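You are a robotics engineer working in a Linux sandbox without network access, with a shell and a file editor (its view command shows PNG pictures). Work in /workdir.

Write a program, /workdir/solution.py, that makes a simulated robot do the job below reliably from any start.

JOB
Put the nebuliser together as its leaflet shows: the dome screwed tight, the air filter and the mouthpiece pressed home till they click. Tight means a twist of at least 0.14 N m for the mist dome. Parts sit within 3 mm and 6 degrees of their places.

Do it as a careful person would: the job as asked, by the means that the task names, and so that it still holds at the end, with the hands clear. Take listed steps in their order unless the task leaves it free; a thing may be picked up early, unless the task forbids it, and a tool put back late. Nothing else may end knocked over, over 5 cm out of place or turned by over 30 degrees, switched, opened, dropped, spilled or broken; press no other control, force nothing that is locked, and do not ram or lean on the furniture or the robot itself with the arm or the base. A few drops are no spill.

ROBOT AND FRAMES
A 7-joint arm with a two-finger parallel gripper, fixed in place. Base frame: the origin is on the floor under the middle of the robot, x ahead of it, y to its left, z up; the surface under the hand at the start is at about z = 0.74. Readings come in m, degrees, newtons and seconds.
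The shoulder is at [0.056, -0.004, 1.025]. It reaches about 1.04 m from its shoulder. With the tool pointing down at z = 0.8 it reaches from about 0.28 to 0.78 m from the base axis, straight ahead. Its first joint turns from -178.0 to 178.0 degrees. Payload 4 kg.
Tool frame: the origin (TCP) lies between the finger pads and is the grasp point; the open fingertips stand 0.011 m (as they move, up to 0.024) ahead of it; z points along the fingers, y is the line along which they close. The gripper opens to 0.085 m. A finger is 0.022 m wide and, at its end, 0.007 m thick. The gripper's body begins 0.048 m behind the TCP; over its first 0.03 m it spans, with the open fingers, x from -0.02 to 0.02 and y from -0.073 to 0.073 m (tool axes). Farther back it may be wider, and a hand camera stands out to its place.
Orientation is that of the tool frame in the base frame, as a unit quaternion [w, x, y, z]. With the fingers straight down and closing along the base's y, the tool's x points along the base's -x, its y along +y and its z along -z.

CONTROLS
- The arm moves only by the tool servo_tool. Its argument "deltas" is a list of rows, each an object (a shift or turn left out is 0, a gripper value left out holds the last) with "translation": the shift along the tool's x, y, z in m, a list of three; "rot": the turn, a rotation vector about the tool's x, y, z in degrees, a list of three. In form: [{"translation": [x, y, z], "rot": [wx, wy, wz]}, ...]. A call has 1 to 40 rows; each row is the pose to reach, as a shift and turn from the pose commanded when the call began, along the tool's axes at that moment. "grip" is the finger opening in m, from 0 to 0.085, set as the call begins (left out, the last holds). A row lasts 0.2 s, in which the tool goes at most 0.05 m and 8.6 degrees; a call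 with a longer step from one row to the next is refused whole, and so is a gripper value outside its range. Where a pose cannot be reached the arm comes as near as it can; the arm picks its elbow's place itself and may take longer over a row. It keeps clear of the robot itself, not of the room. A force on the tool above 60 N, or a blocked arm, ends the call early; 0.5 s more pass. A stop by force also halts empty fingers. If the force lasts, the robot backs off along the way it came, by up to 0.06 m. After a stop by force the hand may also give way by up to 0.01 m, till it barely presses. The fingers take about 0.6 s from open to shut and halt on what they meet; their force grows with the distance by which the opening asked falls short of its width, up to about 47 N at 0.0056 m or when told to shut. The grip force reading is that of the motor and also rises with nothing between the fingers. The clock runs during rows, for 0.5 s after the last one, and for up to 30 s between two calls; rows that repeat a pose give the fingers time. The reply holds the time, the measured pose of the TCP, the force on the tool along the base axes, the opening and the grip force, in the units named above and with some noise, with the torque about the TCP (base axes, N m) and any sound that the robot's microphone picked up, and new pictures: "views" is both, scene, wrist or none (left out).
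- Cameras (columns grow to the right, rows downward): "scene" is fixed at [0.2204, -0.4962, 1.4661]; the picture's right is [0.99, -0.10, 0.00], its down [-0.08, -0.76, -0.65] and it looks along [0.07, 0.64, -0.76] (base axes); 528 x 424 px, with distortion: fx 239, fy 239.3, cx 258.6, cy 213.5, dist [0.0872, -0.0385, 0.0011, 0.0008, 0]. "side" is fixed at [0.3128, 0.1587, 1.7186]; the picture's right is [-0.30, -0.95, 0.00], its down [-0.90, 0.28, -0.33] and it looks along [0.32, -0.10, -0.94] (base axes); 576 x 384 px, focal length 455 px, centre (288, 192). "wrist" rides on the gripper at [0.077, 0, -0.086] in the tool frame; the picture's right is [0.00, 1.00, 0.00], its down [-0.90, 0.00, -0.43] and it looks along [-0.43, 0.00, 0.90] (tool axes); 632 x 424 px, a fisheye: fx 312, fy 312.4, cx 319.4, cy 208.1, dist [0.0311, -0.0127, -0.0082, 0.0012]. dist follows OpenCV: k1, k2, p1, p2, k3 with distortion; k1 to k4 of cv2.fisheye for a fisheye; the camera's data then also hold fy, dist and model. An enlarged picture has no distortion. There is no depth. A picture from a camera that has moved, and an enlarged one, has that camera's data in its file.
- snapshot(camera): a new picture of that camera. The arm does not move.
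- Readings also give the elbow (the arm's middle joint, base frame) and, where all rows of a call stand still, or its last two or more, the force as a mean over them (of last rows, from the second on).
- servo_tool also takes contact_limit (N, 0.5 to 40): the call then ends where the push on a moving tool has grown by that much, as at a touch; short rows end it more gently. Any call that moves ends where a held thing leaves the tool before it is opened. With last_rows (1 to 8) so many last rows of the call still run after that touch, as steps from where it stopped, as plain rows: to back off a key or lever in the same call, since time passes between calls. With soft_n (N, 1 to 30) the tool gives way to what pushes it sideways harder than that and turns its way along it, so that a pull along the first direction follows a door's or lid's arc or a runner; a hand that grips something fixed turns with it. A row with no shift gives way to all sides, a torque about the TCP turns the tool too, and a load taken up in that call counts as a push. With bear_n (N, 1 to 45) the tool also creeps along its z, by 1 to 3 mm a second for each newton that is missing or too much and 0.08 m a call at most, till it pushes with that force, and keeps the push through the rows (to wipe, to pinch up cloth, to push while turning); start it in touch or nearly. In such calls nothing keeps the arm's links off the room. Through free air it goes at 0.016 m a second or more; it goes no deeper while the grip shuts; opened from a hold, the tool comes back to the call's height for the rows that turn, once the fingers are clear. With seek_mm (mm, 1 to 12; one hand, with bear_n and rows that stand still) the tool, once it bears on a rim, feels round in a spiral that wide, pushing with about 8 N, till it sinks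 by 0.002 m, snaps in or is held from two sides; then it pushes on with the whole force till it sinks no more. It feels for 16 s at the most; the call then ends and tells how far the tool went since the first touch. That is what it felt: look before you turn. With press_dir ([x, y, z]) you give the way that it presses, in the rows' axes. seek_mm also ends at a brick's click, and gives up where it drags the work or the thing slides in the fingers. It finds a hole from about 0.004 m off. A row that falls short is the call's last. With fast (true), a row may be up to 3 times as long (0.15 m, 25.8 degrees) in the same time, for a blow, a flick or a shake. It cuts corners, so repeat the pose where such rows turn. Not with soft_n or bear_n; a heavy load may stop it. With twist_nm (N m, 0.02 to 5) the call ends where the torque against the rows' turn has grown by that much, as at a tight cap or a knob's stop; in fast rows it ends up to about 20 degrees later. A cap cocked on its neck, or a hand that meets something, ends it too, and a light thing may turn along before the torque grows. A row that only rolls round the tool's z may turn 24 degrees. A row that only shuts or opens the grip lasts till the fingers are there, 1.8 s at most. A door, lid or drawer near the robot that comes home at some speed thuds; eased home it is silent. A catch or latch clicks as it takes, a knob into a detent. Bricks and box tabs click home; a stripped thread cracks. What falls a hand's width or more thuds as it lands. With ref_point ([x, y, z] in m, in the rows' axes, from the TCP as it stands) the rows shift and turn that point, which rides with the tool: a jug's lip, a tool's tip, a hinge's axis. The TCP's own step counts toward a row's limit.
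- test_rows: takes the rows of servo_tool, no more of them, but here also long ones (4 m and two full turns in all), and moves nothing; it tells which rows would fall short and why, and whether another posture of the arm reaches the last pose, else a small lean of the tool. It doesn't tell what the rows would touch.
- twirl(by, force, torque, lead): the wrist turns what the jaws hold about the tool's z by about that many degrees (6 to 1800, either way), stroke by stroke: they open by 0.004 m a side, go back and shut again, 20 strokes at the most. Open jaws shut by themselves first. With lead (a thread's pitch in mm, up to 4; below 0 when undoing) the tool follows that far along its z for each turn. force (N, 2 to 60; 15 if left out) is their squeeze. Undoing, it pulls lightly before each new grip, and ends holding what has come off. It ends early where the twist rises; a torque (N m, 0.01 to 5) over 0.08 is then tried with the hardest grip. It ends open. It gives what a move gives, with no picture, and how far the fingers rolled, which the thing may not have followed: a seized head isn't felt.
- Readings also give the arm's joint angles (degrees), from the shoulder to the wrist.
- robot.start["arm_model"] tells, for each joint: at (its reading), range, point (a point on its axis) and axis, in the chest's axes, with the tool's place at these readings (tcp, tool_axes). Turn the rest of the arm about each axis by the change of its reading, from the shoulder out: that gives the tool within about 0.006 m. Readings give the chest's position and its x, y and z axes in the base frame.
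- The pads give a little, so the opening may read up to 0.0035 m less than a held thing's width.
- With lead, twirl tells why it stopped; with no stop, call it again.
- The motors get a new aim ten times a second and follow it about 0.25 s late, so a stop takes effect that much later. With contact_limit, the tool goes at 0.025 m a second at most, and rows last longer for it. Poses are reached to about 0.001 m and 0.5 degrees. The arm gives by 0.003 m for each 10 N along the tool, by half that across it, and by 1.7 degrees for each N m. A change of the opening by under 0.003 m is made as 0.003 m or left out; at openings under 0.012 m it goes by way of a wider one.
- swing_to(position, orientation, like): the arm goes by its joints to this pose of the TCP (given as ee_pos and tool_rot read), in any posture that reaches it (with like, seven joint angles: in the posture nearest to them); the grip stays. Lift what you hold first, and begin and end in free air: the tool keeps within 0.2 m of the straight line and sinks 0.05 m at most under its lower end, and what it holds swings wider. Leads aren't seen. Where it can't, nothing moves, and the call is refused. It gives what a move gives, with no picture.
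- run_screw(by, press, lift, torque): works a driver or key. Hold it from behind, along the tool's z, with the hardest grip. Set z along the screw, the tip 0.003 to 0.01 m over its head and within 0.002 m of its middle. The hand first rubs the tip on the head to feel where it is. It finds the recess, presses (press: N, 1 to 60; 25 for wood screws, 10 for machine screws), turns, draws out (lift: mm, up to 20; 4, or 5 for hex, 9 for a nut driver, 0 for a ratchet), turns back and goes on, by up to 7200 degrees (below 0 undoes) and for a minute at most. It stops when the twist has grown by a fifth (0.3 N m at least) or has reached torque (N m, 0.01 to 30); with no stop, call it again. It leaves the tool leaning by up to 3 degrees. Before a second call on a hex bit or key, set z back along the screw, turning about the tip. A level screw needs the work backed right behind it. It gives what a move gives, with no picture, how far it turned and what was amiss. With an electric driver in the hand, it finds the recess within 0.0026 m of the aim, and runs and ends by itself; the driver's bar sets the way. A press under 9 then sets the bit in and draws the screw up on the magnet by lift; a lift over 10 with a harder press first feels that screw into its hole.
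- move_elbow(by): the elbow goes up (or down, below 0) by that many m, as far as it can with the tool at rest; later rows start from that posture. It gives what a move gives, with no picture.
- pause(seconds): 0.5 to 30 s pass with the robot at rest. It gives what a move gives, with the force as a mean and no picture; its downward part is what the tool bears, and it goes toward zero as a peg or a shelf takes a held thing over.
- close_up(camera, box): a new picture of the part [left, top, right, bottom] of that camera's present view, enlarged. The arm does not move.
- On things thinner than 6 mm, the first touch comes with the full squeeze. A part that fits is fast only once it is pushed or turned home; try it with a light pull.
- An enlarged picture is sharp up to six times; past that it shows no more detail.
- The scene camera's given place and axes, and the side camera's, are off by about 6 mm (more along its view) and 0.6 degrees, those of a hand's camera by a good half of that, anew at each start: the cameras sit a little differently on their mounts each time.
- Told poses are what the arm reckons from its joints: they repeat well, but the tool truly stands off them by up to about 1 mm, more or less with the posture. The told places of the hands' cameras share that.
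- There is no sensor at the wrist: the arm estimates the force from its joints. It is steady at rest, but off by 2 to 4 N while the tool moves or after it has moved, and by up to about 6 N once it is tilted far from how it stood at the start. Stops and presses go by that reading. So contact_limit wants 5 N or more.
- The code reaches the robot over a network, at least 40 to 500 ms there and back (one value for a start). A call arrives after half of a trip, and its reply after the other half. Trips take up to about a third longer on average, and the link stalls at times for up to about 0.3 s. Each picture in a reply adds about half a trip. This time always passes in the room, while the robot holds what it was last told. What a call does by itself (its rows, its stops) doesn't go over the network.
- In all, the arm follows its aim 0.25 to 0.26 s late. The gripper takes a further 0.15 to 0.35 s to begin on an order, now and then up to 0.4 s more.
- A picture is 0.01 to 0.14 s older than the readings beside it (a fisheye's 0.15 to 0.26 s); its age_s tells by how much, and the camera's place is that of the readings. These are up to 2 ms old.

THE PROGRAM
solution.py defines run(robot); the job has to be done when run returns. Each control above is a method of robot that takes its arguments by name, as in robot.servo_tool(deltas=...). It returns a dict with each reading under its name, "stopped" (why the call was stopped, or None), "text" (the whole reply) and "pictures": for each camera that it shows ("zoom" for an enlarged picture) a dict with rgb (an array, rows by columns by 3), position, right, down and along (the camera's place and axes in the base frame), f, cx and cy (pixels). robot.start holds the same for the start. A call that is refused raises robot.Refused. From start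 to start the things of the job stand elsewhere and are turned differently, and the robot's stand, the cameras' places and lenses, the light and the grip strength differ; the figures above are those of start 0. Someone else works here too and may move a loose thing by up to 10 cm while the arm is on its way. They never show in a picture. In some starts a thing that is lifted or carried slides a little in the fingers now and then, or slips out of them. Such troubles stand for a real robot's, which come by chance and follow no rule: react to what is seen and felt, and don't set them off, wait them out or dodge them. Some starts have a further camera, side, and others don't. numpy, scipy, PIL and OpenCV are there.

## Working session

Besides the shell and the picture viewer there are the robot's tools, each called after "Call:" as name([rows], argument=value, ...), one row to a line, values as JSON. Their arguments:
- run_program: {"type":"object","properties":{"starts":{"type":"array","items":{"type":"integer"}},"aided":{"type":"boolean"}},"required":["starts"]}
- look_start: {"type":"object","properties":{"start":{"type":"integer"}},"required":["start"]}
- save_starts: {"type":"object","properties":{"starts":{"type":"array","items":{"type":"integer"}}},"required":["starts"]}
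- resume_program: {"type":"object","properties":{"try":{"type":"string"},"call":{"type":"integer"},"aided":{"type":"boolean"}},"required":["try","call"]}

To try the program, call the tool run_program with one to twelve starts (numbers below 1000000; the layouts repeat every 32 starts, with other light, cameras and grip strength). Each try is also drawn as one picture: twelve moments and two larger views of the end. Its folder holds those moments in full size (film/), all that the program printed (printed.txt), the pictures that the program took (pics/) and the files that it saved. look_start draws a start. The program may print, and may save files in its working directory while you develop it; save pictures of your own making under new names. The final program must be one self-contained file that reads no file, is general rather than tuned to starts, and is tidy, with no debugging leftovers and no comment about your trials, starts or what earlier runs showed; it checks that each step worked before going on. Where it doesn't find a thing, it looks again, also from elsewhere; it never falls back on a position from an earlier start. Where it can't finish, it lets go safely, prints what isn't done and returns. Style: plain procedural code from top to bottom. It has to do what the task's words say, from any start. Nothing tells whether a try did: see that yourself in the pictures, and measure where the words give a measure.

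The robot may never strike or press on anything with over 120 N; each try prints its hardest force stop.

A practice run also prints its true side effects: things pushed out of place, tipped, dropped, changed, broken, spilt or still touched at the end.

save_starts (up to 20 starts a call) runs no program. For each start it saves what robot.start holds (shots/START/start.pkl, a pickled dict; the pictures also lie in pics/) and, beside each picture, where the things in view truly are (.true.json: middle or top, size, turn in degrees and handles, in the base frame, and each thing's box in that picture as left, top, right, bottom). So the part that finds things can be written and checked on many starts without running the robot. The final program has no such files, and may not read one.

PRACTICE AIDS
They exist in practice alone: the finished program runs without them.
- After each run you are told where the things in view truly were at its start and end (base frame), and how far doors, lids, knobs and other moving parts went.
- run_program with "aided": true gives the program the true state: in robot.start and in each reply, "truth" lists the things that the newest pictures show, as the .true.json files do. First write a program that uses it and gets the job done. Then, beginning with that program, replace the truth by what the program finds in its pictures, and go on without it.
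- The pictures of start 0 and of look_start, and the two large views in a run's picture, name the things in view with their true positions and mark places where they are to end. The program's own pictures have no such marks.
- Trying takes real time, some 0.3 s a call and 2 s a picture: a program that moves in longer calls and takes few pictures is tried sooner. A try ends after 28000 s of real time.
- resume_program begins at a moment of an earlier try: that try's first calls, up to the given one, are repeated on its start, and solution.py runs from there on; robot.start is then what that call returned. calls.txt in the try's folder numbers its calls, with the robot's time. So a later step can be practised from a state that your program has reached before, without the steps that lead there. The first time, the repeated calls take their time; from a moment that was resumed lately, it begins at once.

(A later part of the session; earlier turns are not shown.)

View /workdir/tmp/w0.png

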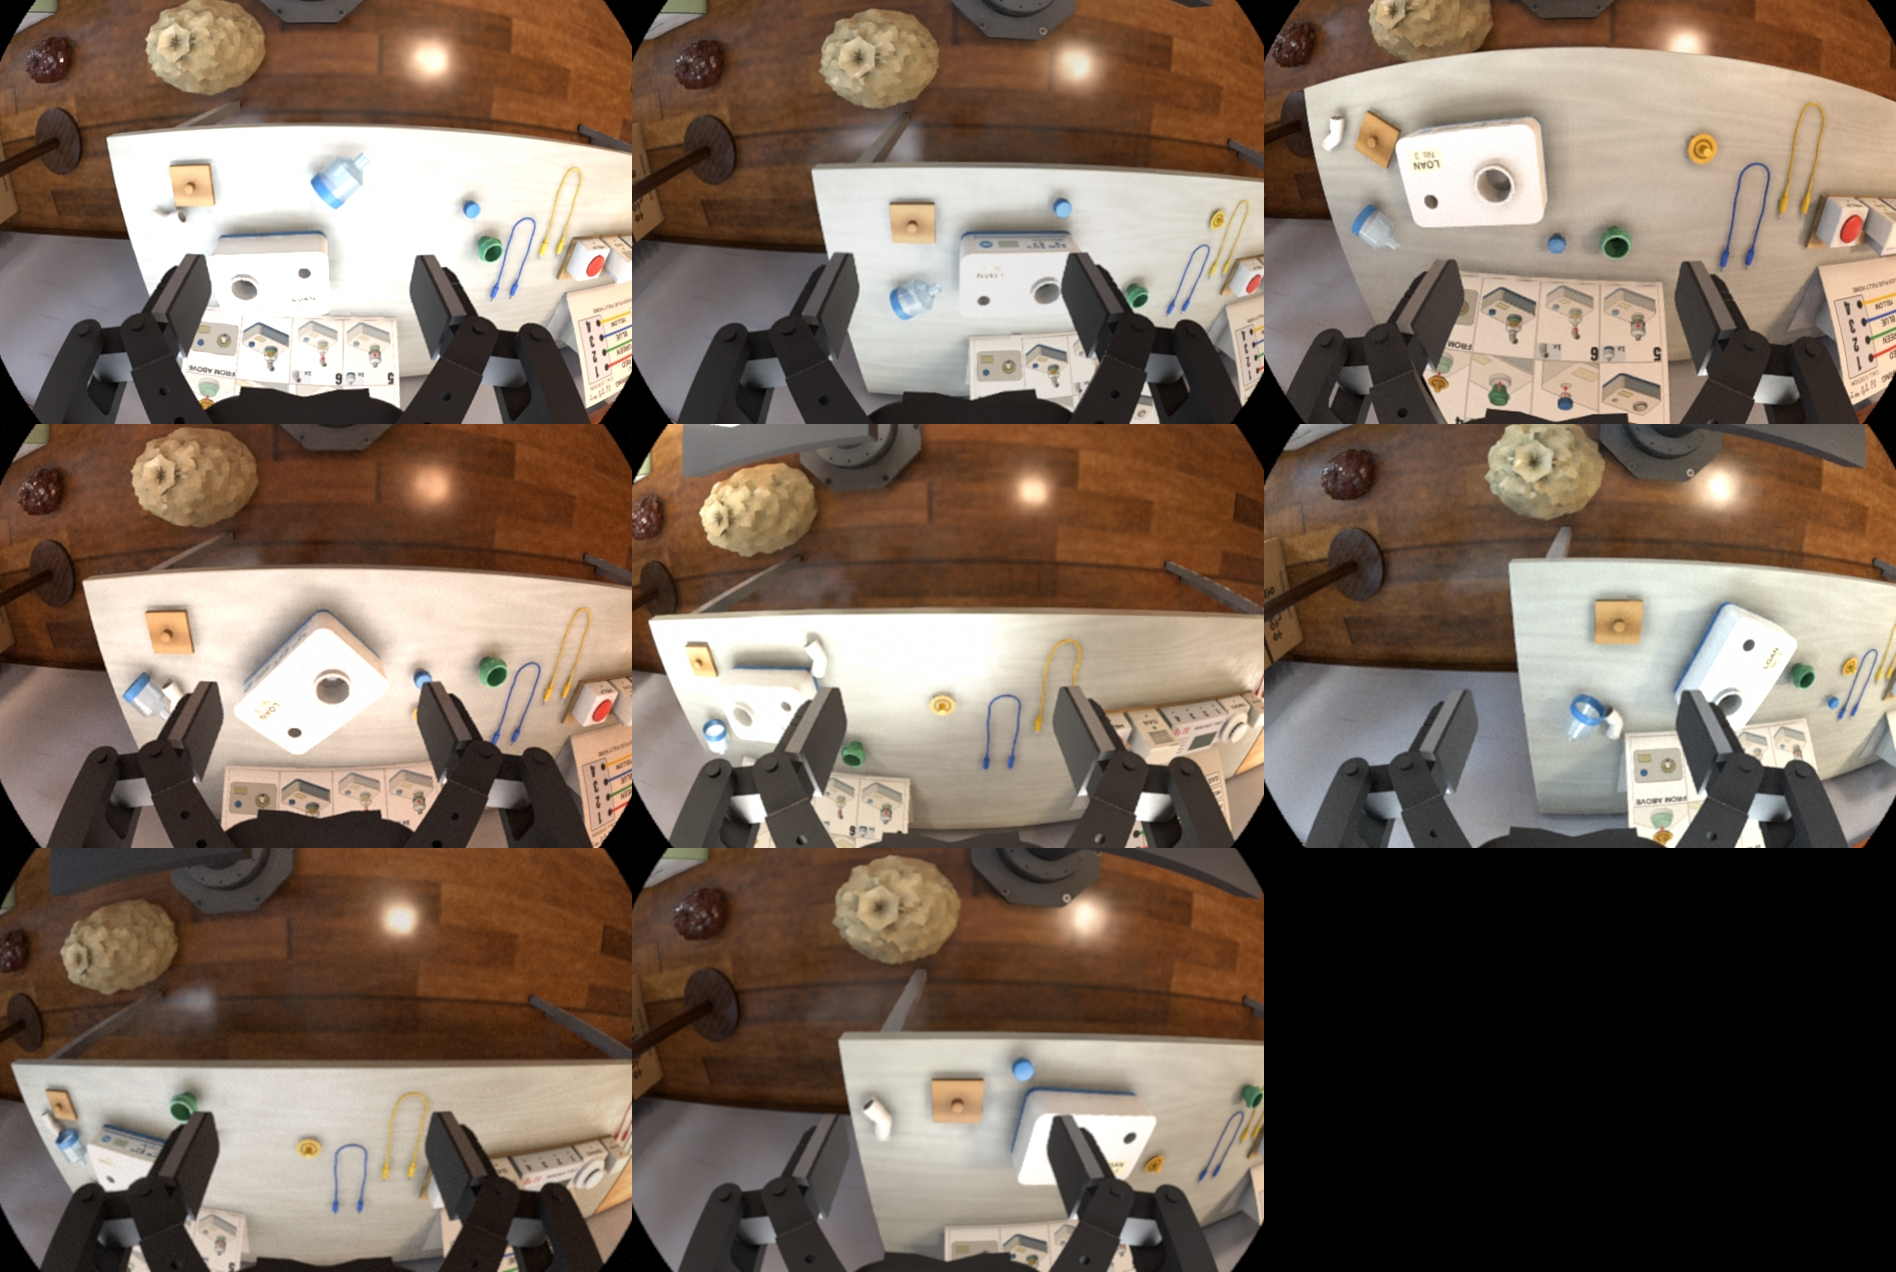

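View /workdir/tmp/w1.png

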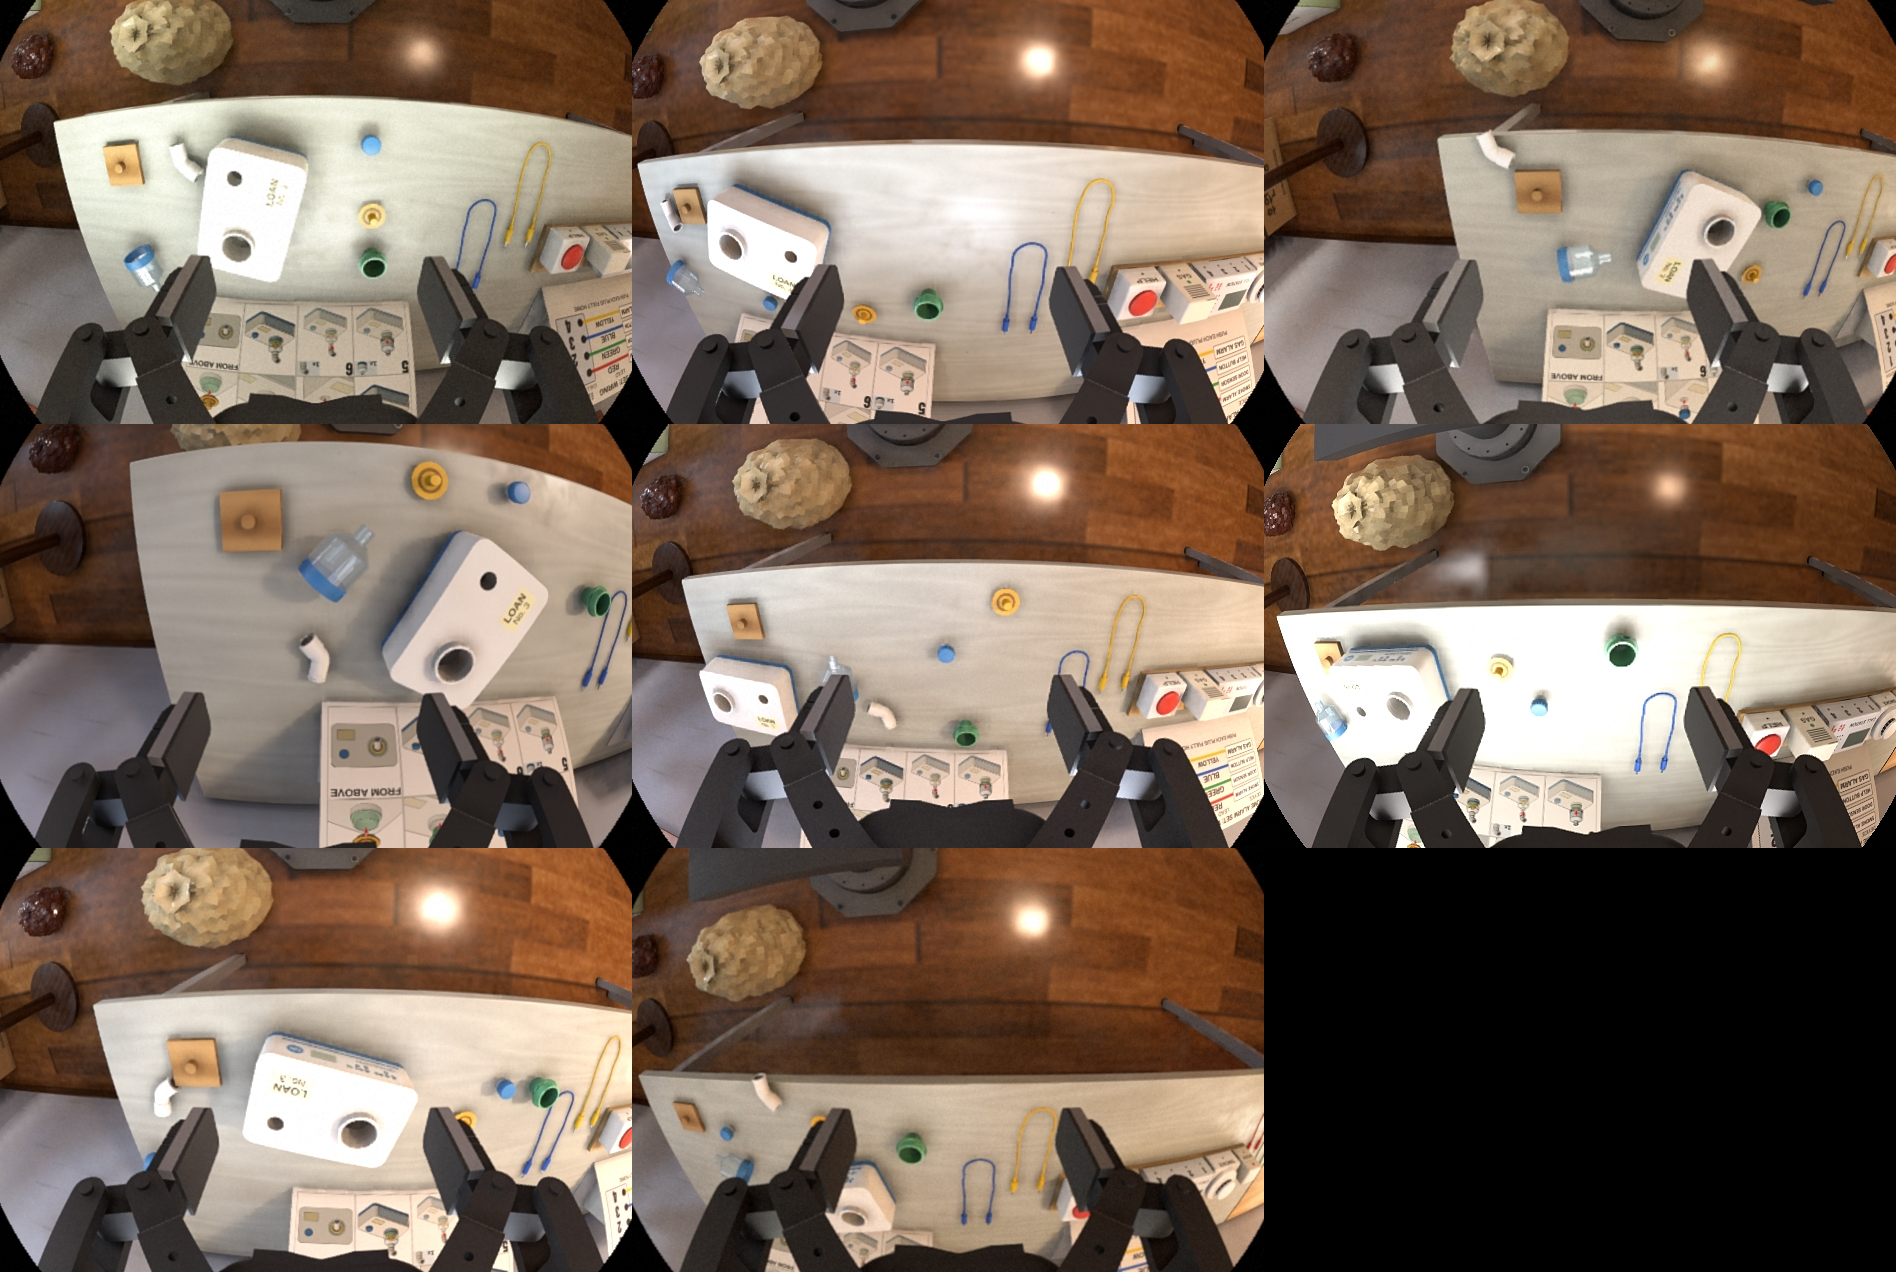

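View /workdir/tmp/w2.png

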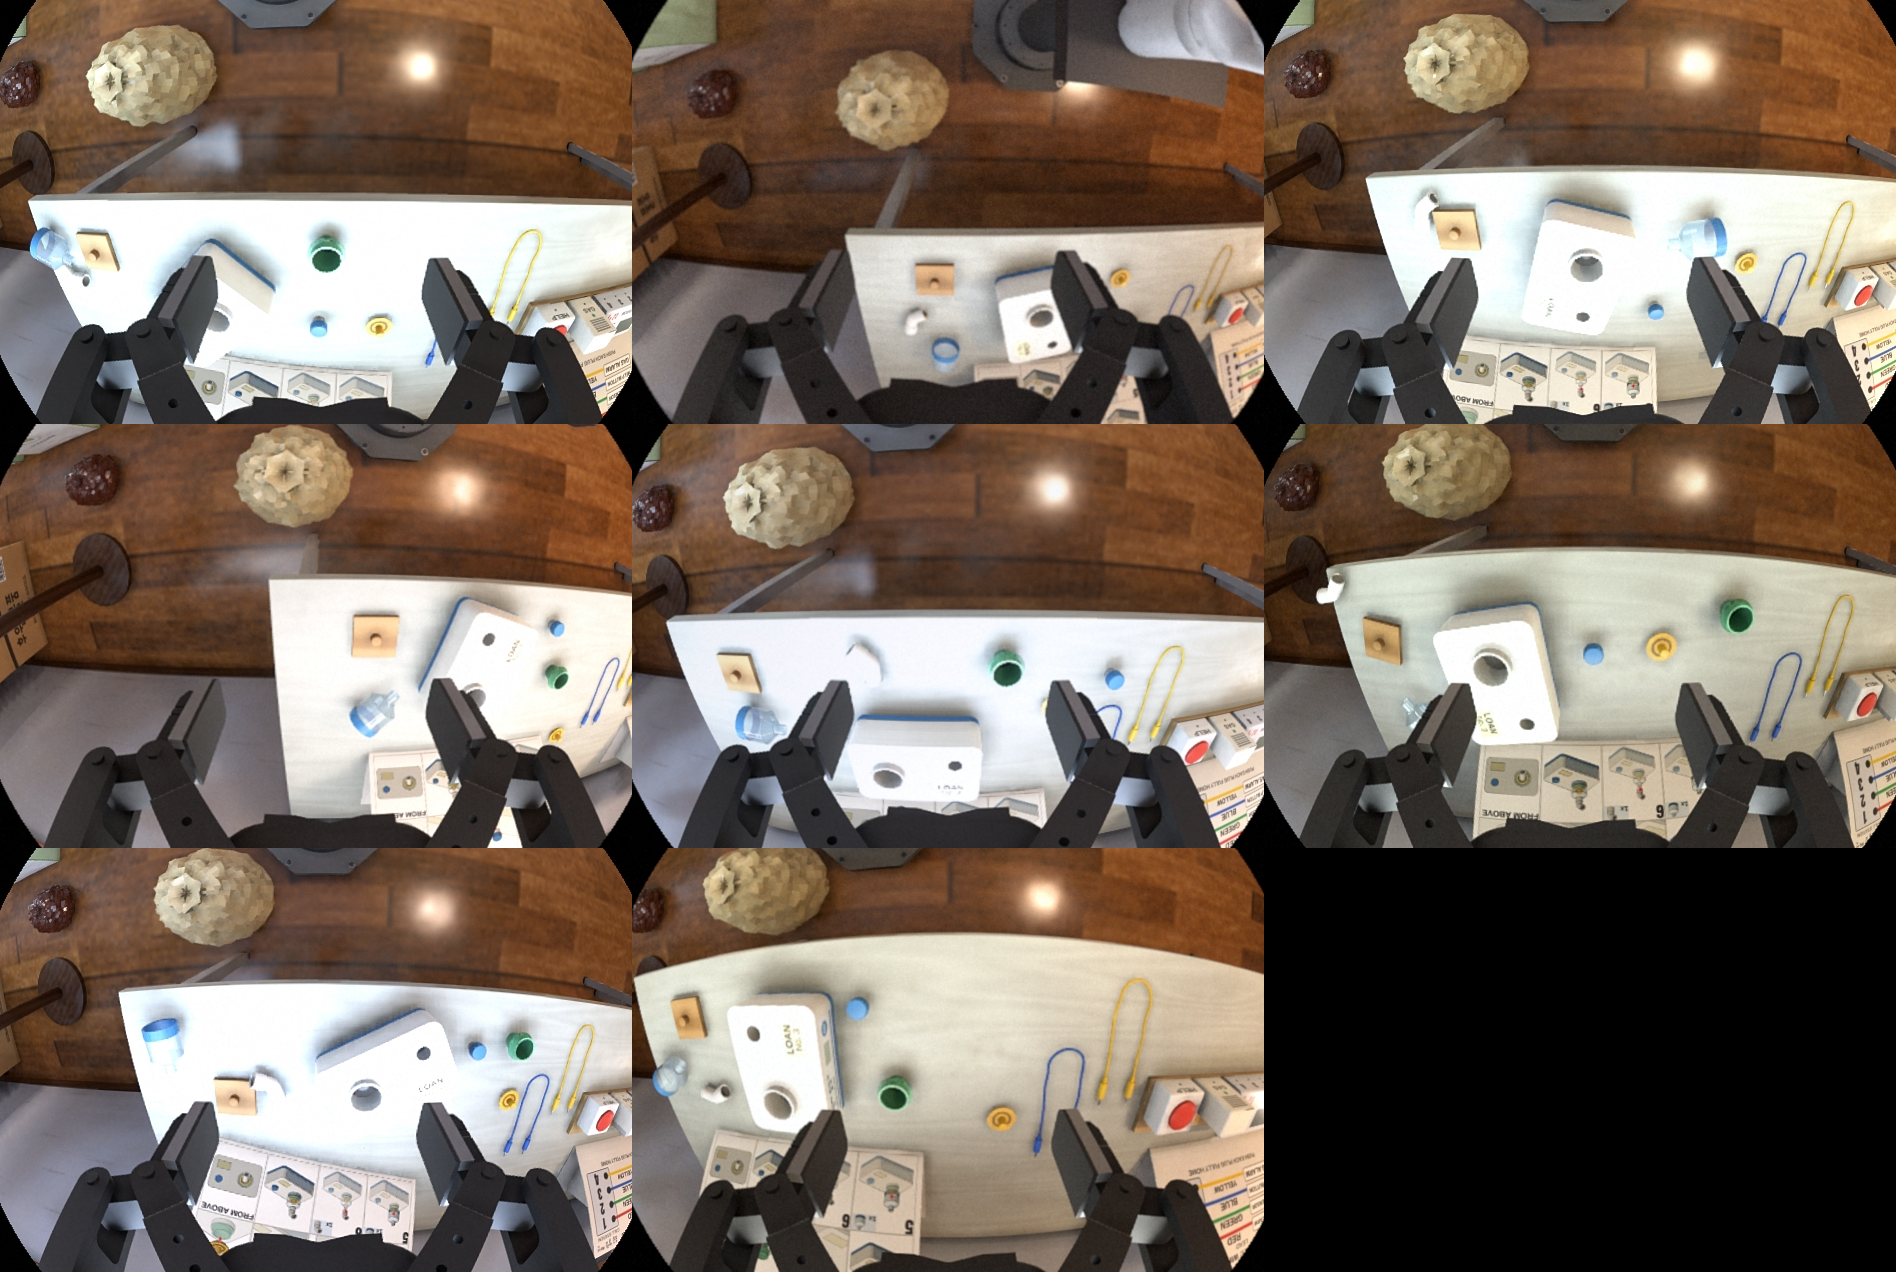

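```bash
cd /workdir; cat > solution.py <<'E'
import numpy as np, cv2
from scipy.spatial.transform import Rotation as Rot

def quat(R):
    x,y,z,w=Rot.from_matrix(R).as_quat(); return [float(w),float(x),float(y),float(z)]
def run(robot):
    t={x['name']:x for x in robot.start['truth']} if isinstance(robot.start['truth'],list) else robot.start['truth']
    print(robot.start['truth'])
    r=robot.close_up(camera='side',box=[170,0,400,135])
    print(r['text'])
    r=robot.close_up(camera='scene',box=[420,120,528,300])
    # look at the leaflet with the hand camera
    D=np.array([[-1,0,0],[0,1,0],[0,0,-1.]])
    R=Rot.from_euler('y',-35,degrees=True).as_matrix()@D
    r=robot.swing_to(position=[0.68,0.0,1.08],orientation=quat(R))
    print(r['text'])
    r=robot.snapshot(camera='wrist')
    print(r['text'])
    r=robot.close_up(camera='wrist',box=[180,30,460,260])
    print({k:v for k,v in r['pictures']['zoom'].items() if k!='rgb'}, r['pictures']['zoom']['rgb'].shape)
E
```

```text
(no output)
```

Call:
run_program(starts=[0], aided=true)

```text
start 0: the program ran to its end; ended at 4 s after 5 calls; force stops 0; side effects: none; picture: runs/004_start0/film.png
truly, at the start (base frame, m): nebuliser middle [0.716, -0.053, 0.781], turned 94.0 degrees; medicine cup middle [0.678, 0.336, 0.76], turned 165.0 degrees; mist baffle middle [0.766, 0.23, 0.754], turned -80.0 degrees; air filter middle [0.6, 0.28, 0.754], turned -18.0 degrees; mist dome middle [0.542, 0.062, 0.769], turned 134.0 degrees; mouthpiece middle [0.623, -0.236, 0.752], turned 157.0 degrees; drying peg middle [0.565, -0.18, 0.752], turned -90.0 degrees
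truly, at the end (base frame, m): nebuliser middle [0.716, -0.053, 0.781], turned 94.0 degrees; medicine cup middle [0.678, 0.336, 0.76], turned 165.0 degrees; mist baffle middle [0.766, 0.23, 0.754], turned -80.0 degrees; air filter middle [0.6, 0.28, 0.754], turned -18.0 degrees; mist dome middle [0.542, 0.062, 0.769], turned 134.0 degrees; mouthpiece middle [0.623, -0.236, 0.752], turned 157.0 degrees; nebuliser leaflet middle [0.936, -0.032, 0.873], turned -94.0 degrees; drying peg middle [0.565, -0.18, 0.752], turned -90.0 degrees
[{'name': 'nebuliser', 'centre': [0.716, -0.053, 0.781], 'size': [0.19, 0.13, 0.082], 'yaw': 94.0, 'tilt': 0, 'foot_top_z': [0.74, 0.822]}, {'name': 'medicine cup', 'centre': [0.678, 0.336, 0.76], 'size': [0.05, 0.05, 0.04], 'yaw': 165.0, 'tilt': 0, 'foot_top_z': [0.74, 0.78]}, {'name': 'mist baffle', 'centre': [0.766, 0.23, 0.754], 'size': [0.044, 0.044, 0.028], 'yaw': -80.0, 'tilt': 0, 'foot_top_z': [0.74, 0.768]}, {'name': 'air filter', 'centre': [0.6, 0.28, 0.754], 'size': [0.027, 0.027, 0.028], 'yaw': -18.0, 'tilt': 0, 'foot_top_z': [0.74, 0.768]}, {'name': 'mist dome', 'centre': [0.542, 0.062, 0.769], 'size': [0.059, 0.059, 0.082], 'yaw': 134.0, 'tilt': 90, 'foot_top_z': [0.739, 0.799]}, {'name': 'mouthpiece', 'centre': [0.623, -0.236, 0.752], 'size': [0.026, 0.042, 0.061], 'yaw': 157.0, 'tilt': 95, 'foot_top_z': [0.735, 0.77]}, {'name': 'drying peg', 'centre': [0.565, -0.18, 0.752], 'size': [0.07, 0.07, 0.024], 'yaw': -90.0, 'tilt': 0, 'foot_top_z': [0.74, 0.764]}]
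2.50 times; it has an f, cx and cy of its own
clock: 3.2
ee_pos: [0.6801, -0.0004, 1.0796]
tool_rot: [0.301, -0.001, 0.954, 0.0]
ft_force: [1.6, -0.5, 0.5]
moment: [-0.16, 0.52, 0.06]
width: 0.0851
finger_force: 0.0
joint angles: [-41.9, 39.1, -76.4, 85.2, 60.7, 57.3, 138.1]
elbow: [0.2469, -0.1819, 1.355]
chest position: [0.0002, 0.0001, 1.0246]
chest axes: [[1.0, 0.0, 0.0], [0.0, 1.0, 0.0], [0.0, 0.0, 1.0]]
taken
{'position': array([ 5.6710e-01, -4.0000e-04,  1.1053e+00]), 'right': array([-0.002 ,  1.    , -0.0026]), 'down': array([0.4923, 0.0034, 0.8704]), 'along': array([ 8.704e-01,  5.000e-04, -4.923e-01]), 'f': 586.0, 'cx': 314.2, 'cy': 464.4, 'age_s': 0.191} (632, 632, 3)
```

```bash
cd /workdir; ls -R runs/004_start0; cat runs/004_start0/calls.txt
```

```text
runs/004_start0:
calls.txt
film
film.png
pics
printed.txt
solution.py

runs/004_start0/film:
00_0s.png
01_0s.png
02_0s.png
03_0s.png
04_0s.png
05_0s.png
06_4s.png
07_4s.png
08_4s.png
09_4s.png
10_4s.png
11_4s.png

runs/004_start0/pics:
000_scene.json
000_scene.png
000_side.json
000_side.png
000_wrist.json
000_wrist.png
001_zoom.json
001_zoom.png
002_zoom.json
002_zoom.png
004_wrist.json
004_wrist.png
005_zoom.json
005_zoom.png
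1 0.1 s close_up
2 0.4 s close_up
3 3.2 s swing_to
4 3.4 s snapshot
5 3.6 s close_up
```

View /workdir/runs/004_start0/pics/001_zoom.png

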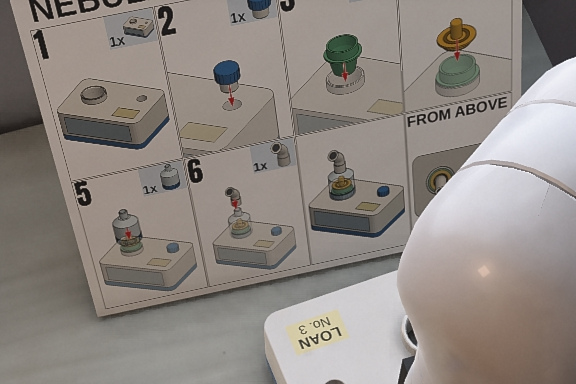

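View /workdir/runs/004_start0/pics/004_wrist.png

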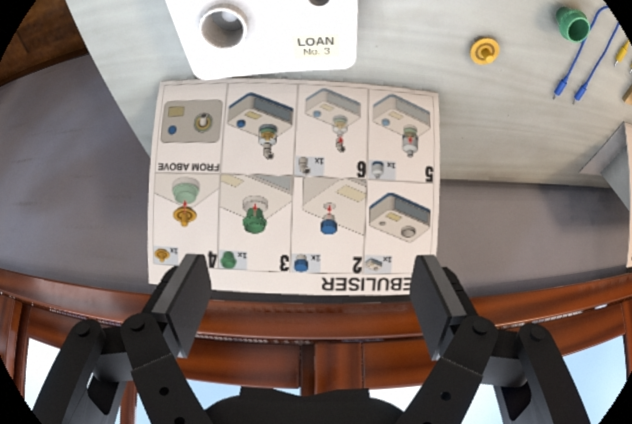

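View /workdir/runs/004_start0/film.png

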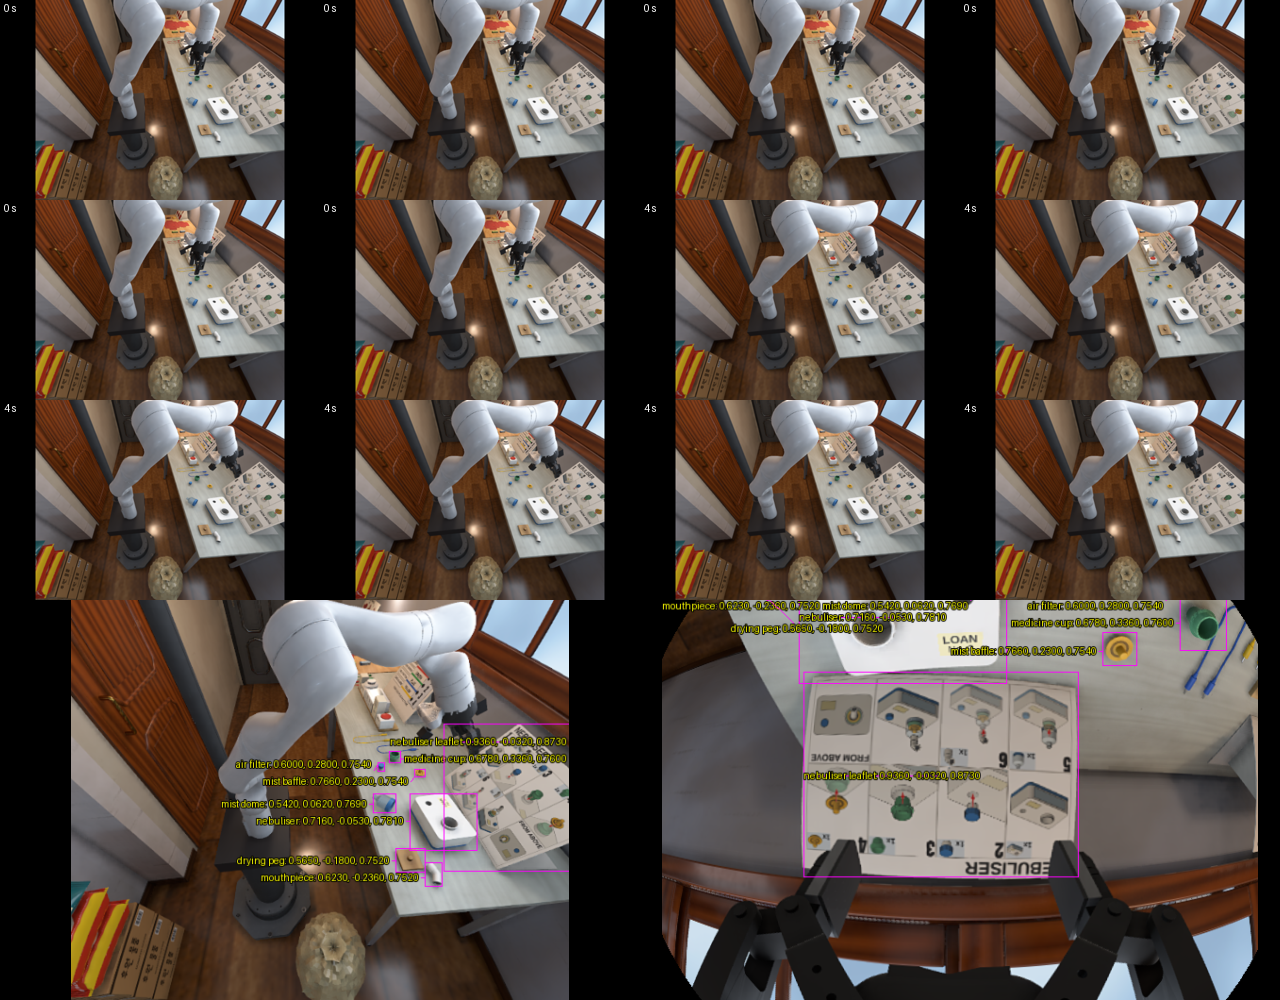

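```bash
cd /workdir; cat > solution.py <<'E'
import numpy as np, cv2
from scipy.spatial.transform import Rotation as Rot

def quat(R):
    x,y,z,w=Rot.from_matrix(R).as_quat(); return [float(w),float(x),float(y),float(z)]
D=np.array([[-1,0,0],[0,1,0],[0,0,-1.]])
def proj(p,P):
    d=np.array(P)-p['position']; v=np.array([d@p['right'],d@p['down'],d@p['along']])
    r=np.hypot(v[0],v[1]); th=np.arctan2(r,v[2]); k=p['dist']
    td=th*(1+k[0]*th**2+k[1]*th**4+k[2]*th**6+k[3]*th**8)
    return p['cx']+p['f']*td*v[0]/r, p['cy']+p['fy']*td*v[1]/r
def run(robot):
    R=Rot.from_euler('y',-20,degrees=True).as_matrix()@D
    r=robot.swing_to(position=[0.74,-0.03,1.02],orientation=quat(R))
    r=robot.snapshot(camera='wrist')
    p=r['pictures']['wrist']
    c=np.array([0.936,-0.032,0.873]); u=np.array([np.cos(np.radians(-94)),np.sin(np.radians(-94)),0]); n=np.array([-u[1],u[0],0])
    v=n*0.193+np.array([0,0,0.265])
    for j in (0.18,-0.25):
        for i in (-1.5,-.5,.5,1.5):
            x,y=proj(p,c+u*i*0.102+v*j)
            print(x,y)
            robot.close_up(camera='wrist',box=[int(x-60),int(y-65),int(x+60),int(y+65)])
E
```

```text
(no output)
```

Call:
run_program(starts=[0], aided=true)

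```text
start 0: the program ran to its end; ended at 5 s after 10 calls; force stops 0; side effects: none; picture: runs/005_start0/film.png
truly, at the start (base frame, m): nebuliser middle [0.716, -0.053, 0.781], turned 94.0 degrees; medicine cup middle [0.678, 0.336, 0.76], turned 165.0 degrees; mist baffle middle [0.766, 0.23, 0.754], turned -80.0 degrees; air filter middle [0.6, 0.28, 0.754], turned -18.0 degrees; mist dome middle [0.542, 0.062, 0.769], turned 134.0 degrees; mouthpiece middle [0.623, -0.236, 0.752], turned 157.0 degrees; drying peg middle [0.565, -0.18, 0.752], turned -90.0 degrees
truly, at the end (base frame, m): nebuliser middle [0.716, -0.053, 0.781], turned 94.0 degrees; medicine cup middle [0.678, 0.336, 0.76], turned 165.0 degrees; mist baffle middle [0.766, 0.23, 0.754], turned -80.0 degrees; air filter middle [0.6, 0.28, 0.754], turned -18.0 degrees; mist dome middle [0.542, 0.062, 0.769], turned 134.0 degrees; mouthpiece middle [0.623, -0.236, 0.752], turned 157.0 degrees; nebuliser leaflet middle [0.936, -0.032, 0.873], turned -94.0 degrees; drying peg middle [0.565, -0.18, 0.752], turned -90.0 degrees
439.01390437575634 315.55449120864336
358.60803232484966 317.62720278611135
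270.401467210604 314.8657350234262
185.99652902722136 307.2506246389137
441.10857309698406 202.4857299894594
362.550639166897 197.9562312151195
276.3692237676312 193.54508231907545
193.55384145156467 189.85653225196435
```

```bash
cd /workdir; cat > tmp/mont.py <<'E'
import sys,cv2,numpy as np
# usage: mont.py out cols size [rot] files...
out=sys.argv[1]; cols=int(sys.argv[2]); size=int(sys.argv[3]); fs=sys.argv[4:]
rot=False
if fs[0]=='rot': rot=True; fs=fs[1:]
ims=[]
for f in fs:
    i=cv2.imread(f)
    if rot: i=i[::-1,::-1].copy()
    s=size/max(i.shape[:2]); i=cv2.resize(i,None,fx=s,fy=s,interpolation=cv2.INTER_AREA if s<1 else cv2.INTER_CUBIC)
    cv2.putText(i,'/'.join(f.split('/')[-3::2])[-26:],(2,12),0,0.4,(0,0,255),1)
    ims.append(i)
H=max(i.shape[0] for i in ims); W=max(i.shape[1] for i in ims)
rows=(len(ims)+cols-1)//cols
M=np.zeros((rows*H,cols*W,3),np.uint8)
for k,i in enumerate(ims): M[k//cols*H:k//cols*H+i.shape[0],k%cols*W:k%cols*W+i.shape[1]]=i
cv2.imwrite(out,M)
E
python3 tmp/mont.py tmp/m.png 4 480 rot runs/005_start0/pics/*zoom.png
```

```text
(no output)
```

View /workdir/tmp/m.png

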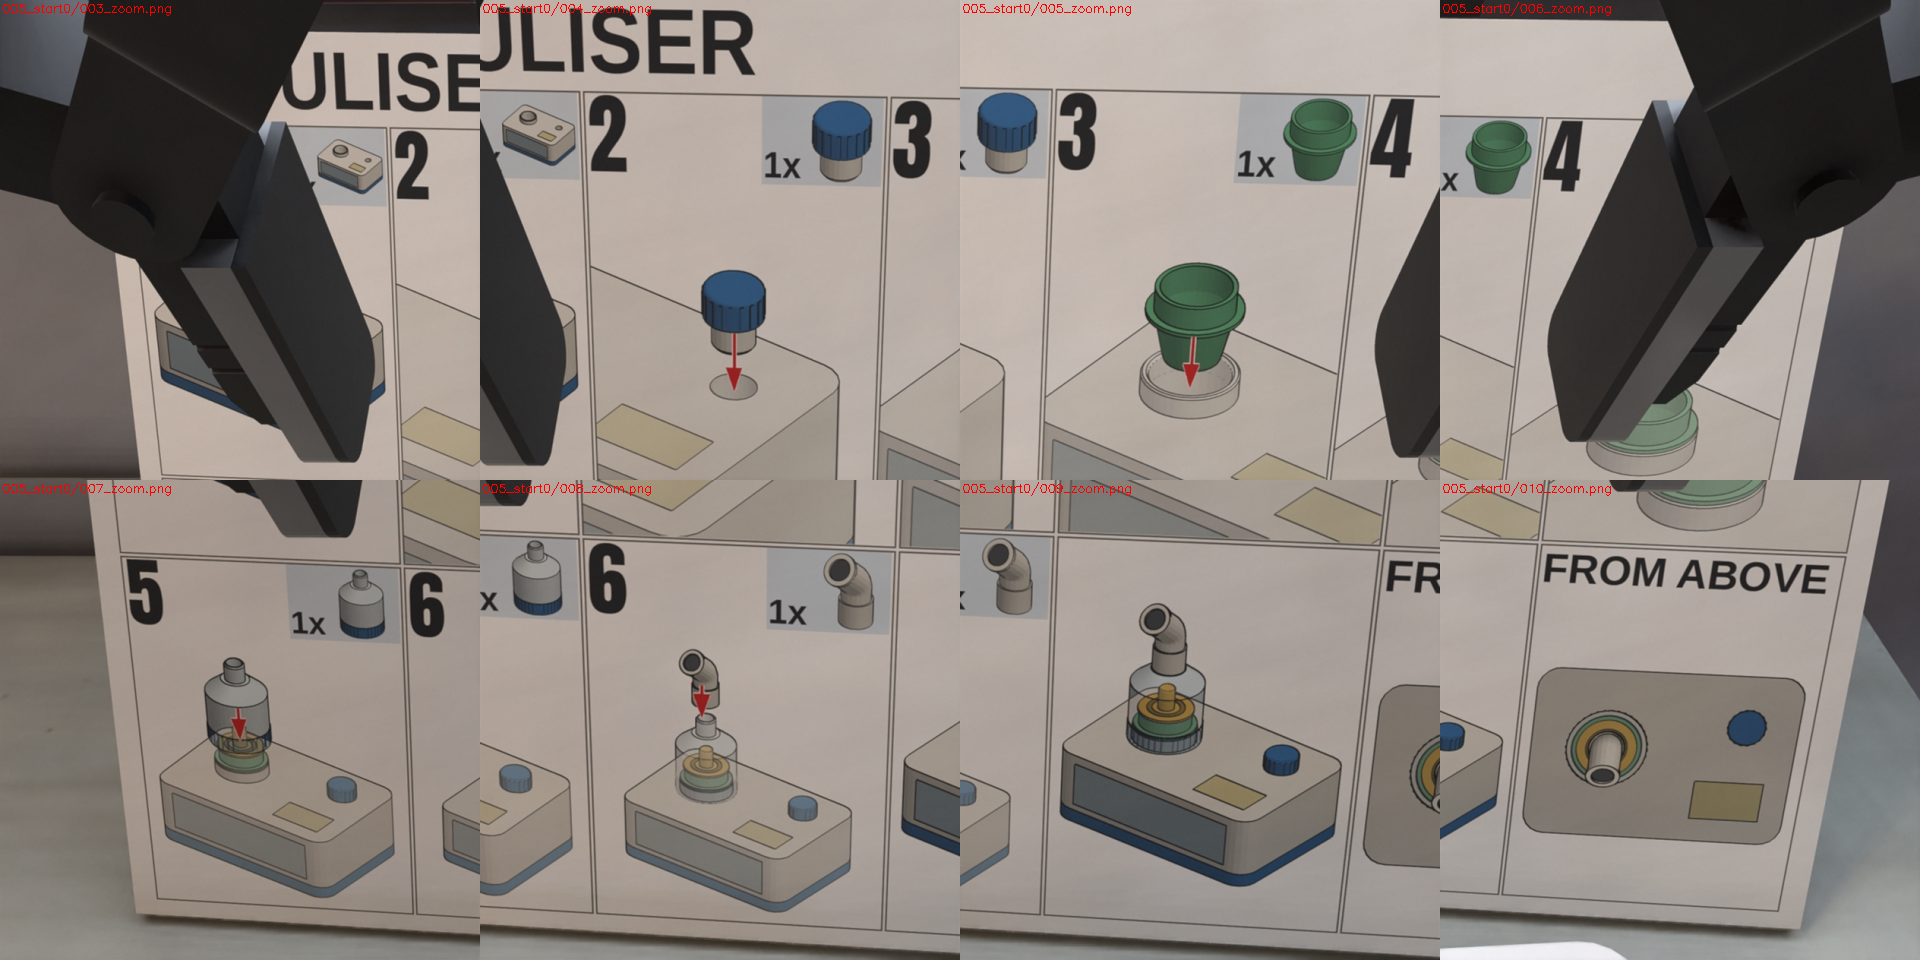

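```bash
cd /workdir
cat > devlib.py <<'E'
import numpy as np, cv2, pickle
from scipy.spatial.transform import Rotation as Rot
DOWN=np.array([[-1,0,0],[0,1,0],[0,0,-1.]])
CAM=np.array([0.077,0,-0.086])
class S: pass
def quat(R):
    x,y,z,w=Rot.from_matrix(R).as_quat(); return [float(w),float(x),float(y),float(z)]
def note(r):
    S.last=r
    if 'ee_pos' in r:
        S.p=np.array(r['ee_pos']); w,x,y,z=r['tool_rot']; S.R=Rot.from_quat([x,y,z,w]).as_matrix(); S.r=r
    return r
def init(robot):
    S.robot=robot; note(robot.start); S.n=0
def ori(yaw,tilt=0):
    return Rot.from_euler('z',yaw,degrees=True).as_matrix()@Rot.from_euler('y',-tilt,degrees=True).as_matrix()@DOWN
def rows(p,R,step=0.04,turn=8):
    t=S.R.T@(np.array(p)-S.p); w=Rot.from_matrix(S.R.T@R).as_rotvec(degrees=True)
    n=int(max(1,np.ceil(np.linalg.norm(t)/step),np.ceil(np.linalg.norm(w)/turn)))
    return [{'translation':[float(v) for v in t*(i+1)/n],'rot':[float(v) for v in w*(i+1)/n]} for i in range(n)]
def move(p,R=None,step=0.04,turn=8,**k):
    R=S.R if R is None else R
    rs=rows(p,R,step,turn)
    while len(rs)>40:
        note(S.robot.servo_tool(deltas=rs[:40],**k)); rs=rows(p,R,step,turn)
    return note(S.robot.servo_tool(deltas=rs,**k))
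def swing(p,R,**k):
    return note(S.robot.swing_to(position=[float(v) for v in p],orientation=quat(R),**k))
def grip(w,n=1):
    return note(S.robot.servo_tool(deltas=[{}]*n,grip=w))
def proj(p,P):
    d=np.array(P)-p['position']; v=np.array([d@p['right'],d@p['down'],d@p['along']])
    r=np.hypot(v[0],v[1]); th=np.arctan2(r,v[2]); k=p['dist']
    td=th*(1+k[0]*th**2+k[1]*th**4+k[2]*th**6+k[3]*th**8)
    return p['cx']+p['f']*td*v[0]/r, p['cy']+p['fy']*td*v[1]/r
def wristcam():
    p0=S.robot.start['pictures']['wrist'] if 'wrist' in S.robot.start.get('pictures',{}) else dict(f=312,fy=312.4,cx=319.4,cy=208.1,dist=[0.0311,-0.0127,-0.0082,0.0012])
    return dict(p0,position=S.p+S.R@CAM,right=S.R[:,1],down=S.R@[-0.9023,0,-0.4311],along=S.R@[-0.4311,0,0.9023])
def zoom(P,rad,name=None):
    c=wristcam(); x,y=proj(c,P); h=max(30,rad/np.linalg.norm(np.array(P)-c['position'])*c['f'])
    r=S.robot.close_up(camera='wrist',box=[int(max(0,x-h)),int(max(0,y-h)),int(min(632,x+h)),int(min(424,y+h))])
    z=dict(r['pictures']['zoom']); z['tp']=S.p.copy(); z['tR']=S.R.copy(); z['truth']=r.get('truth'); z['q']=S.r['joint angles']; z['width']=S.r['width']
    if name: pickle.dump(z,open(f'{name}.pkl','wb'))
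    return z
def show(tag=''):
    r=S.r; print(tag,'t',r['clock'],'p',r['ee_pos'],'F',r['ft_force'],'M',r['moment'],'w',r['width'],'ff',r['finger_force'],'stop',r['stopped'],'q',r['joint angles'],{k:v for k,v in r.items() if k not in('clock','ee_pos','tool_rot','ft_force','moment','width','finger_force','stopped','joint angles','elbow','chest position','chest axes','text','pictures','truth','arm_model')})
def viewpose(P,yaw,tilt,dist,off=12):
    R=ori(yaw,tilt); a=np.radians(25.5-off); d=R@np.array([-np.sin(a),0,np.cos(a)])
    return np.array(P)-d*dist-R@CAM,R
E
cat > mk.sh <<'E'
#!/bin/bash
cat devlib.py "$1" > solution.py
E
chmod +x mk.sh; mkdir -p exp; cat > exp/e1.py <<'E'
def run(robot):
    init(robot)
    T={t['name']:np.array(t['centre']) for t in robot.start['truth']}
    plan=[('air filter',0.025,[(0,-13,0.17),(0,30,0.17),(30,55,0.2)]),
          ('medicine cup',0.04,[(0,-13,0.17),(0,30,0.17),(30,55,0.2)]),
          ('mist baffle',0.035,[(0,-13,0.17),(0,30,0.17),(0,55,0.25)]),
          ('mist dome',0.06,[(44,-13,0.2),(-46,-13,0.2),(44,30,0.2),(-46,45,0.25)]),
          ('mouthpiece',0.045,[(0,-13,0.17),(-90,-13,0.17),(-60,30,0.2),(60,30,0.2)]),
          ('drying peg',0.055,[(0,-13,0.2),(0,50,0.22)]),
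          ('nebuliser',0.13,[(0,-13,0.3),(-90,-13,0.3),(0,40,0.3)])]
    for n,rad,vs in plan:
        for i,(yaw,tilt,dist) in enumerate(vs):
            p,R=viewpose(T[n],yaw,tilt,dist)
            try:
                move(S.p*[1,1,0]+[0,0,1.0]); swing(p*[1,1,0]+[0,0,1.0],R); move(p,R)
            except robot.Refused as e:
                print(n,i,e); continue
            show(n); print(p)
            zoom(T[n],rad,f'{n[-3:]}{i}')
    move(S.p*[1,1,0]+[0,0,1.0])
E
./mk.sh exp/e1.py
```

```text
(no output)
```

Call:
run_program(starts=[0], aided=true)

```text
start 0: the program ran to its end; ended at 184 s after 79 calls; force stops 0; side effects: none; picture: runs/006_start0/film.png
truly, at the start (base frame, m): nebuliser middle [0.716, -0.053, 0.781], turned 94.0 degrees; medicine cup middle [0.678, 0.336, 0.76], turned 165.0 degrees; mist baffle middle [0.766, 0.23, 0.754], turned -80.0 degrees; air filter middle [0.6, 0.28, 0.754], turned -18.0 degrees; mist dome middle [0.542, 0.062, 0.769], turned 134.0 degrees; mouthpiece middle [0.623, -0.236, 0.752], turned 157.0 degrees; drying peg middle [0.565, -0.18, 0.752], turned -90.0 degrees
truly, at the end (base frame, m): nebuliser middle [0.716, -0.053, 0.781], turned 94.0 degrees; medicine cup middle [0.678, 0.336, 0.76], turned 165.0 degrees; mist baffle middle [0.766, 0.23, 0.754], turned -80.0 degrees; air filter middle [0.6, 0.28, 0.754], turned -18.0 degrees; mist dome middle [0.542, 0.062, 0.769], turned 134.0 degrees; mouthpiece middle [0.623, -0.236, 0.752], turned 157.0 degrees; drying peg middle [0.565, -0.18, 0.752], turned -90.0 degrees; nebuliser leaflet middle [0.936, -0.032, 0.873], turned -94.0 degrees
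l's z of": [340.0, -80.0]}
[0.57946668 0.02320212 0.86787533]
mist dome t 100.6 p [0.5223, 0.0428, 0.8774] F [1.4, 2.0, -1.4] M [-0.22, 0.39, -0.15] w 0.0851 ff 0.1 stop None q [-0.3, 25.4, 13.8, 121.2, -66.2, 33.7, -67.4] {"joints allow a turn about the tool's z of": [110.0, -360.0]}
[0.52186787 0.04255862 0.87809669]
mist dome t 112.0 p [0.4745, 0.1316, 0.8928] F [1.7, -0.3, 0.4] M [0.0, 0.52, -0.1] w 0.0851 ff 0.0 stop None q [40.5, 33.1, -9.7, 115.6, 63.3, 59.1, 37.0] {"joints allow a turn about the tool's z of": [330.0, -140.0]}
[0.47399181 0.13242454 0.89326068]
mouthpiece 0 it found no way there; nothing moved
mouthpiece t 121.1 p [0.6229, -0.2905, 0.8208] F [0.6, -1.3, 0.4] M [0.25, 0.28, 0.06] w 0.0851 ff 0.1 stop None q [-38.0, 62.9, -16.1, 46.7, 3.3, 77.9, 118.7] {"joints allow a turn about the tool's z of": [320.0, -70.0]}
[ 0.623      -0.29019719  0.82087647]
mouthpiece t 128.3 p [0.6089, -0.2112, 0.8612] F [0.7, -0.8, 2.4] M [0.21, 0.41, -0.01] w 0.0851 ff 0.0 stop None q [-4.5, 38.2, 7.2, 98.2, 39.6, 29.9, 96.6] {"joints allow a turn about the tool's z of": [360.0, -90.0]}
[ 0.60900652 -0.21176258  0.86109669]
mouthpiece t 141.7 p [0.6088, -0.26, 0.8618] F [-0.1, -0.4, 1.4] M [-0.08, 0.35, 0.06] w 0.0851 ff 0.2 stop None q [-34.4, 53.4, 12.5, 65.1, -41.3, 74.6, -61.7] {"joints allow a turn about the tool's z of": [120.0, -290.0]}
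[ 0.60900652 -0.26023742  0.86109669]
drying peg t 149.8 p [0.6181, -0.1798, 0.8511] F [1.2, 0.7, 2.4] M [-0.02, 0.29, 0.07] w 0.0851 ff 0.4 stop None q [-3.3, 59.9, 35.0, 51.7, -23.9, 87.0, -150.0] {"joints allow a turn about the tool's z of": [30.0, -360.0]}
[ 0.6189354  -0.18        0.85087533]
drying peg t 159.7 p [0.4843, -0.1797, 0.8543] F [1.7, 0.5, 0.1] M [-0.27, 0.59, 0.11] w 0.0851 ff 0.0 stop None q [-42.8, 35.5, 1.7, 141.8, -133.5, 48.8, -3.6] {"joints allow a turn about the tool's z of": [220.0, -220.0]}
[ 0.48348891 -0.18        0.85386921]
nebuliser 0 it found no way there; nothing moved
nebuliser t 173.1 p [0.7158, -0.1055, 0.9806] F [-0.3, 1.2, 1.0] M [-0.16, 0.16, -0.1] w 0.0851 ff 0.0 stop None q [-15.6, 60.9, -2.7, 19.6, -10.6, 102.2, 102.1] {"joints allow a turn about the tool's z of": [280.0, -70.0]}
[ 0.716      -0.10606274  0.97987152]
nebuliser t 181.7 p [0.5883, -0.0528, 0.943] F [-0.1, -1.8, 1.3] M [0.1, 0.66, 0.11] w 0.0851 ff 0.1 stop None q [-22.1, 19.7, -16.0, 121.5, 72.9, -0.5, 116.1] {"joints allow a turn about the tool's z of": [360.0, -160.0]}
[ 0.5891081  -0.053       0.94306166]
```

```bash
cd /workdir; ls runs/006_start0; python3 tmp/mont.py tmp/m.png 4 480 rot $(ls runs/006_start0/pics/*zoom.png | head -12);  python3 tmp/mont.py tmp/m2.png 4 480 rot $(ls runs/006_start0/pics/*zoom.png | tail -n +13)
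```

```text
calls.txt
cup1.pkl
cup2.pkl
ece1.pkl
ece2.pkl
ece3.pkl
film
film.png
fle1.pkl
fle2.pkl
ome0.pkl
ome1.pkl
ome2.pkl
ome3.pkl
peg0.pkl
peg1.pkl
pics
printed.txt
ser1.pkl
ser2.pkl
solution.py
ter1.pkl
ter2.pkl
```

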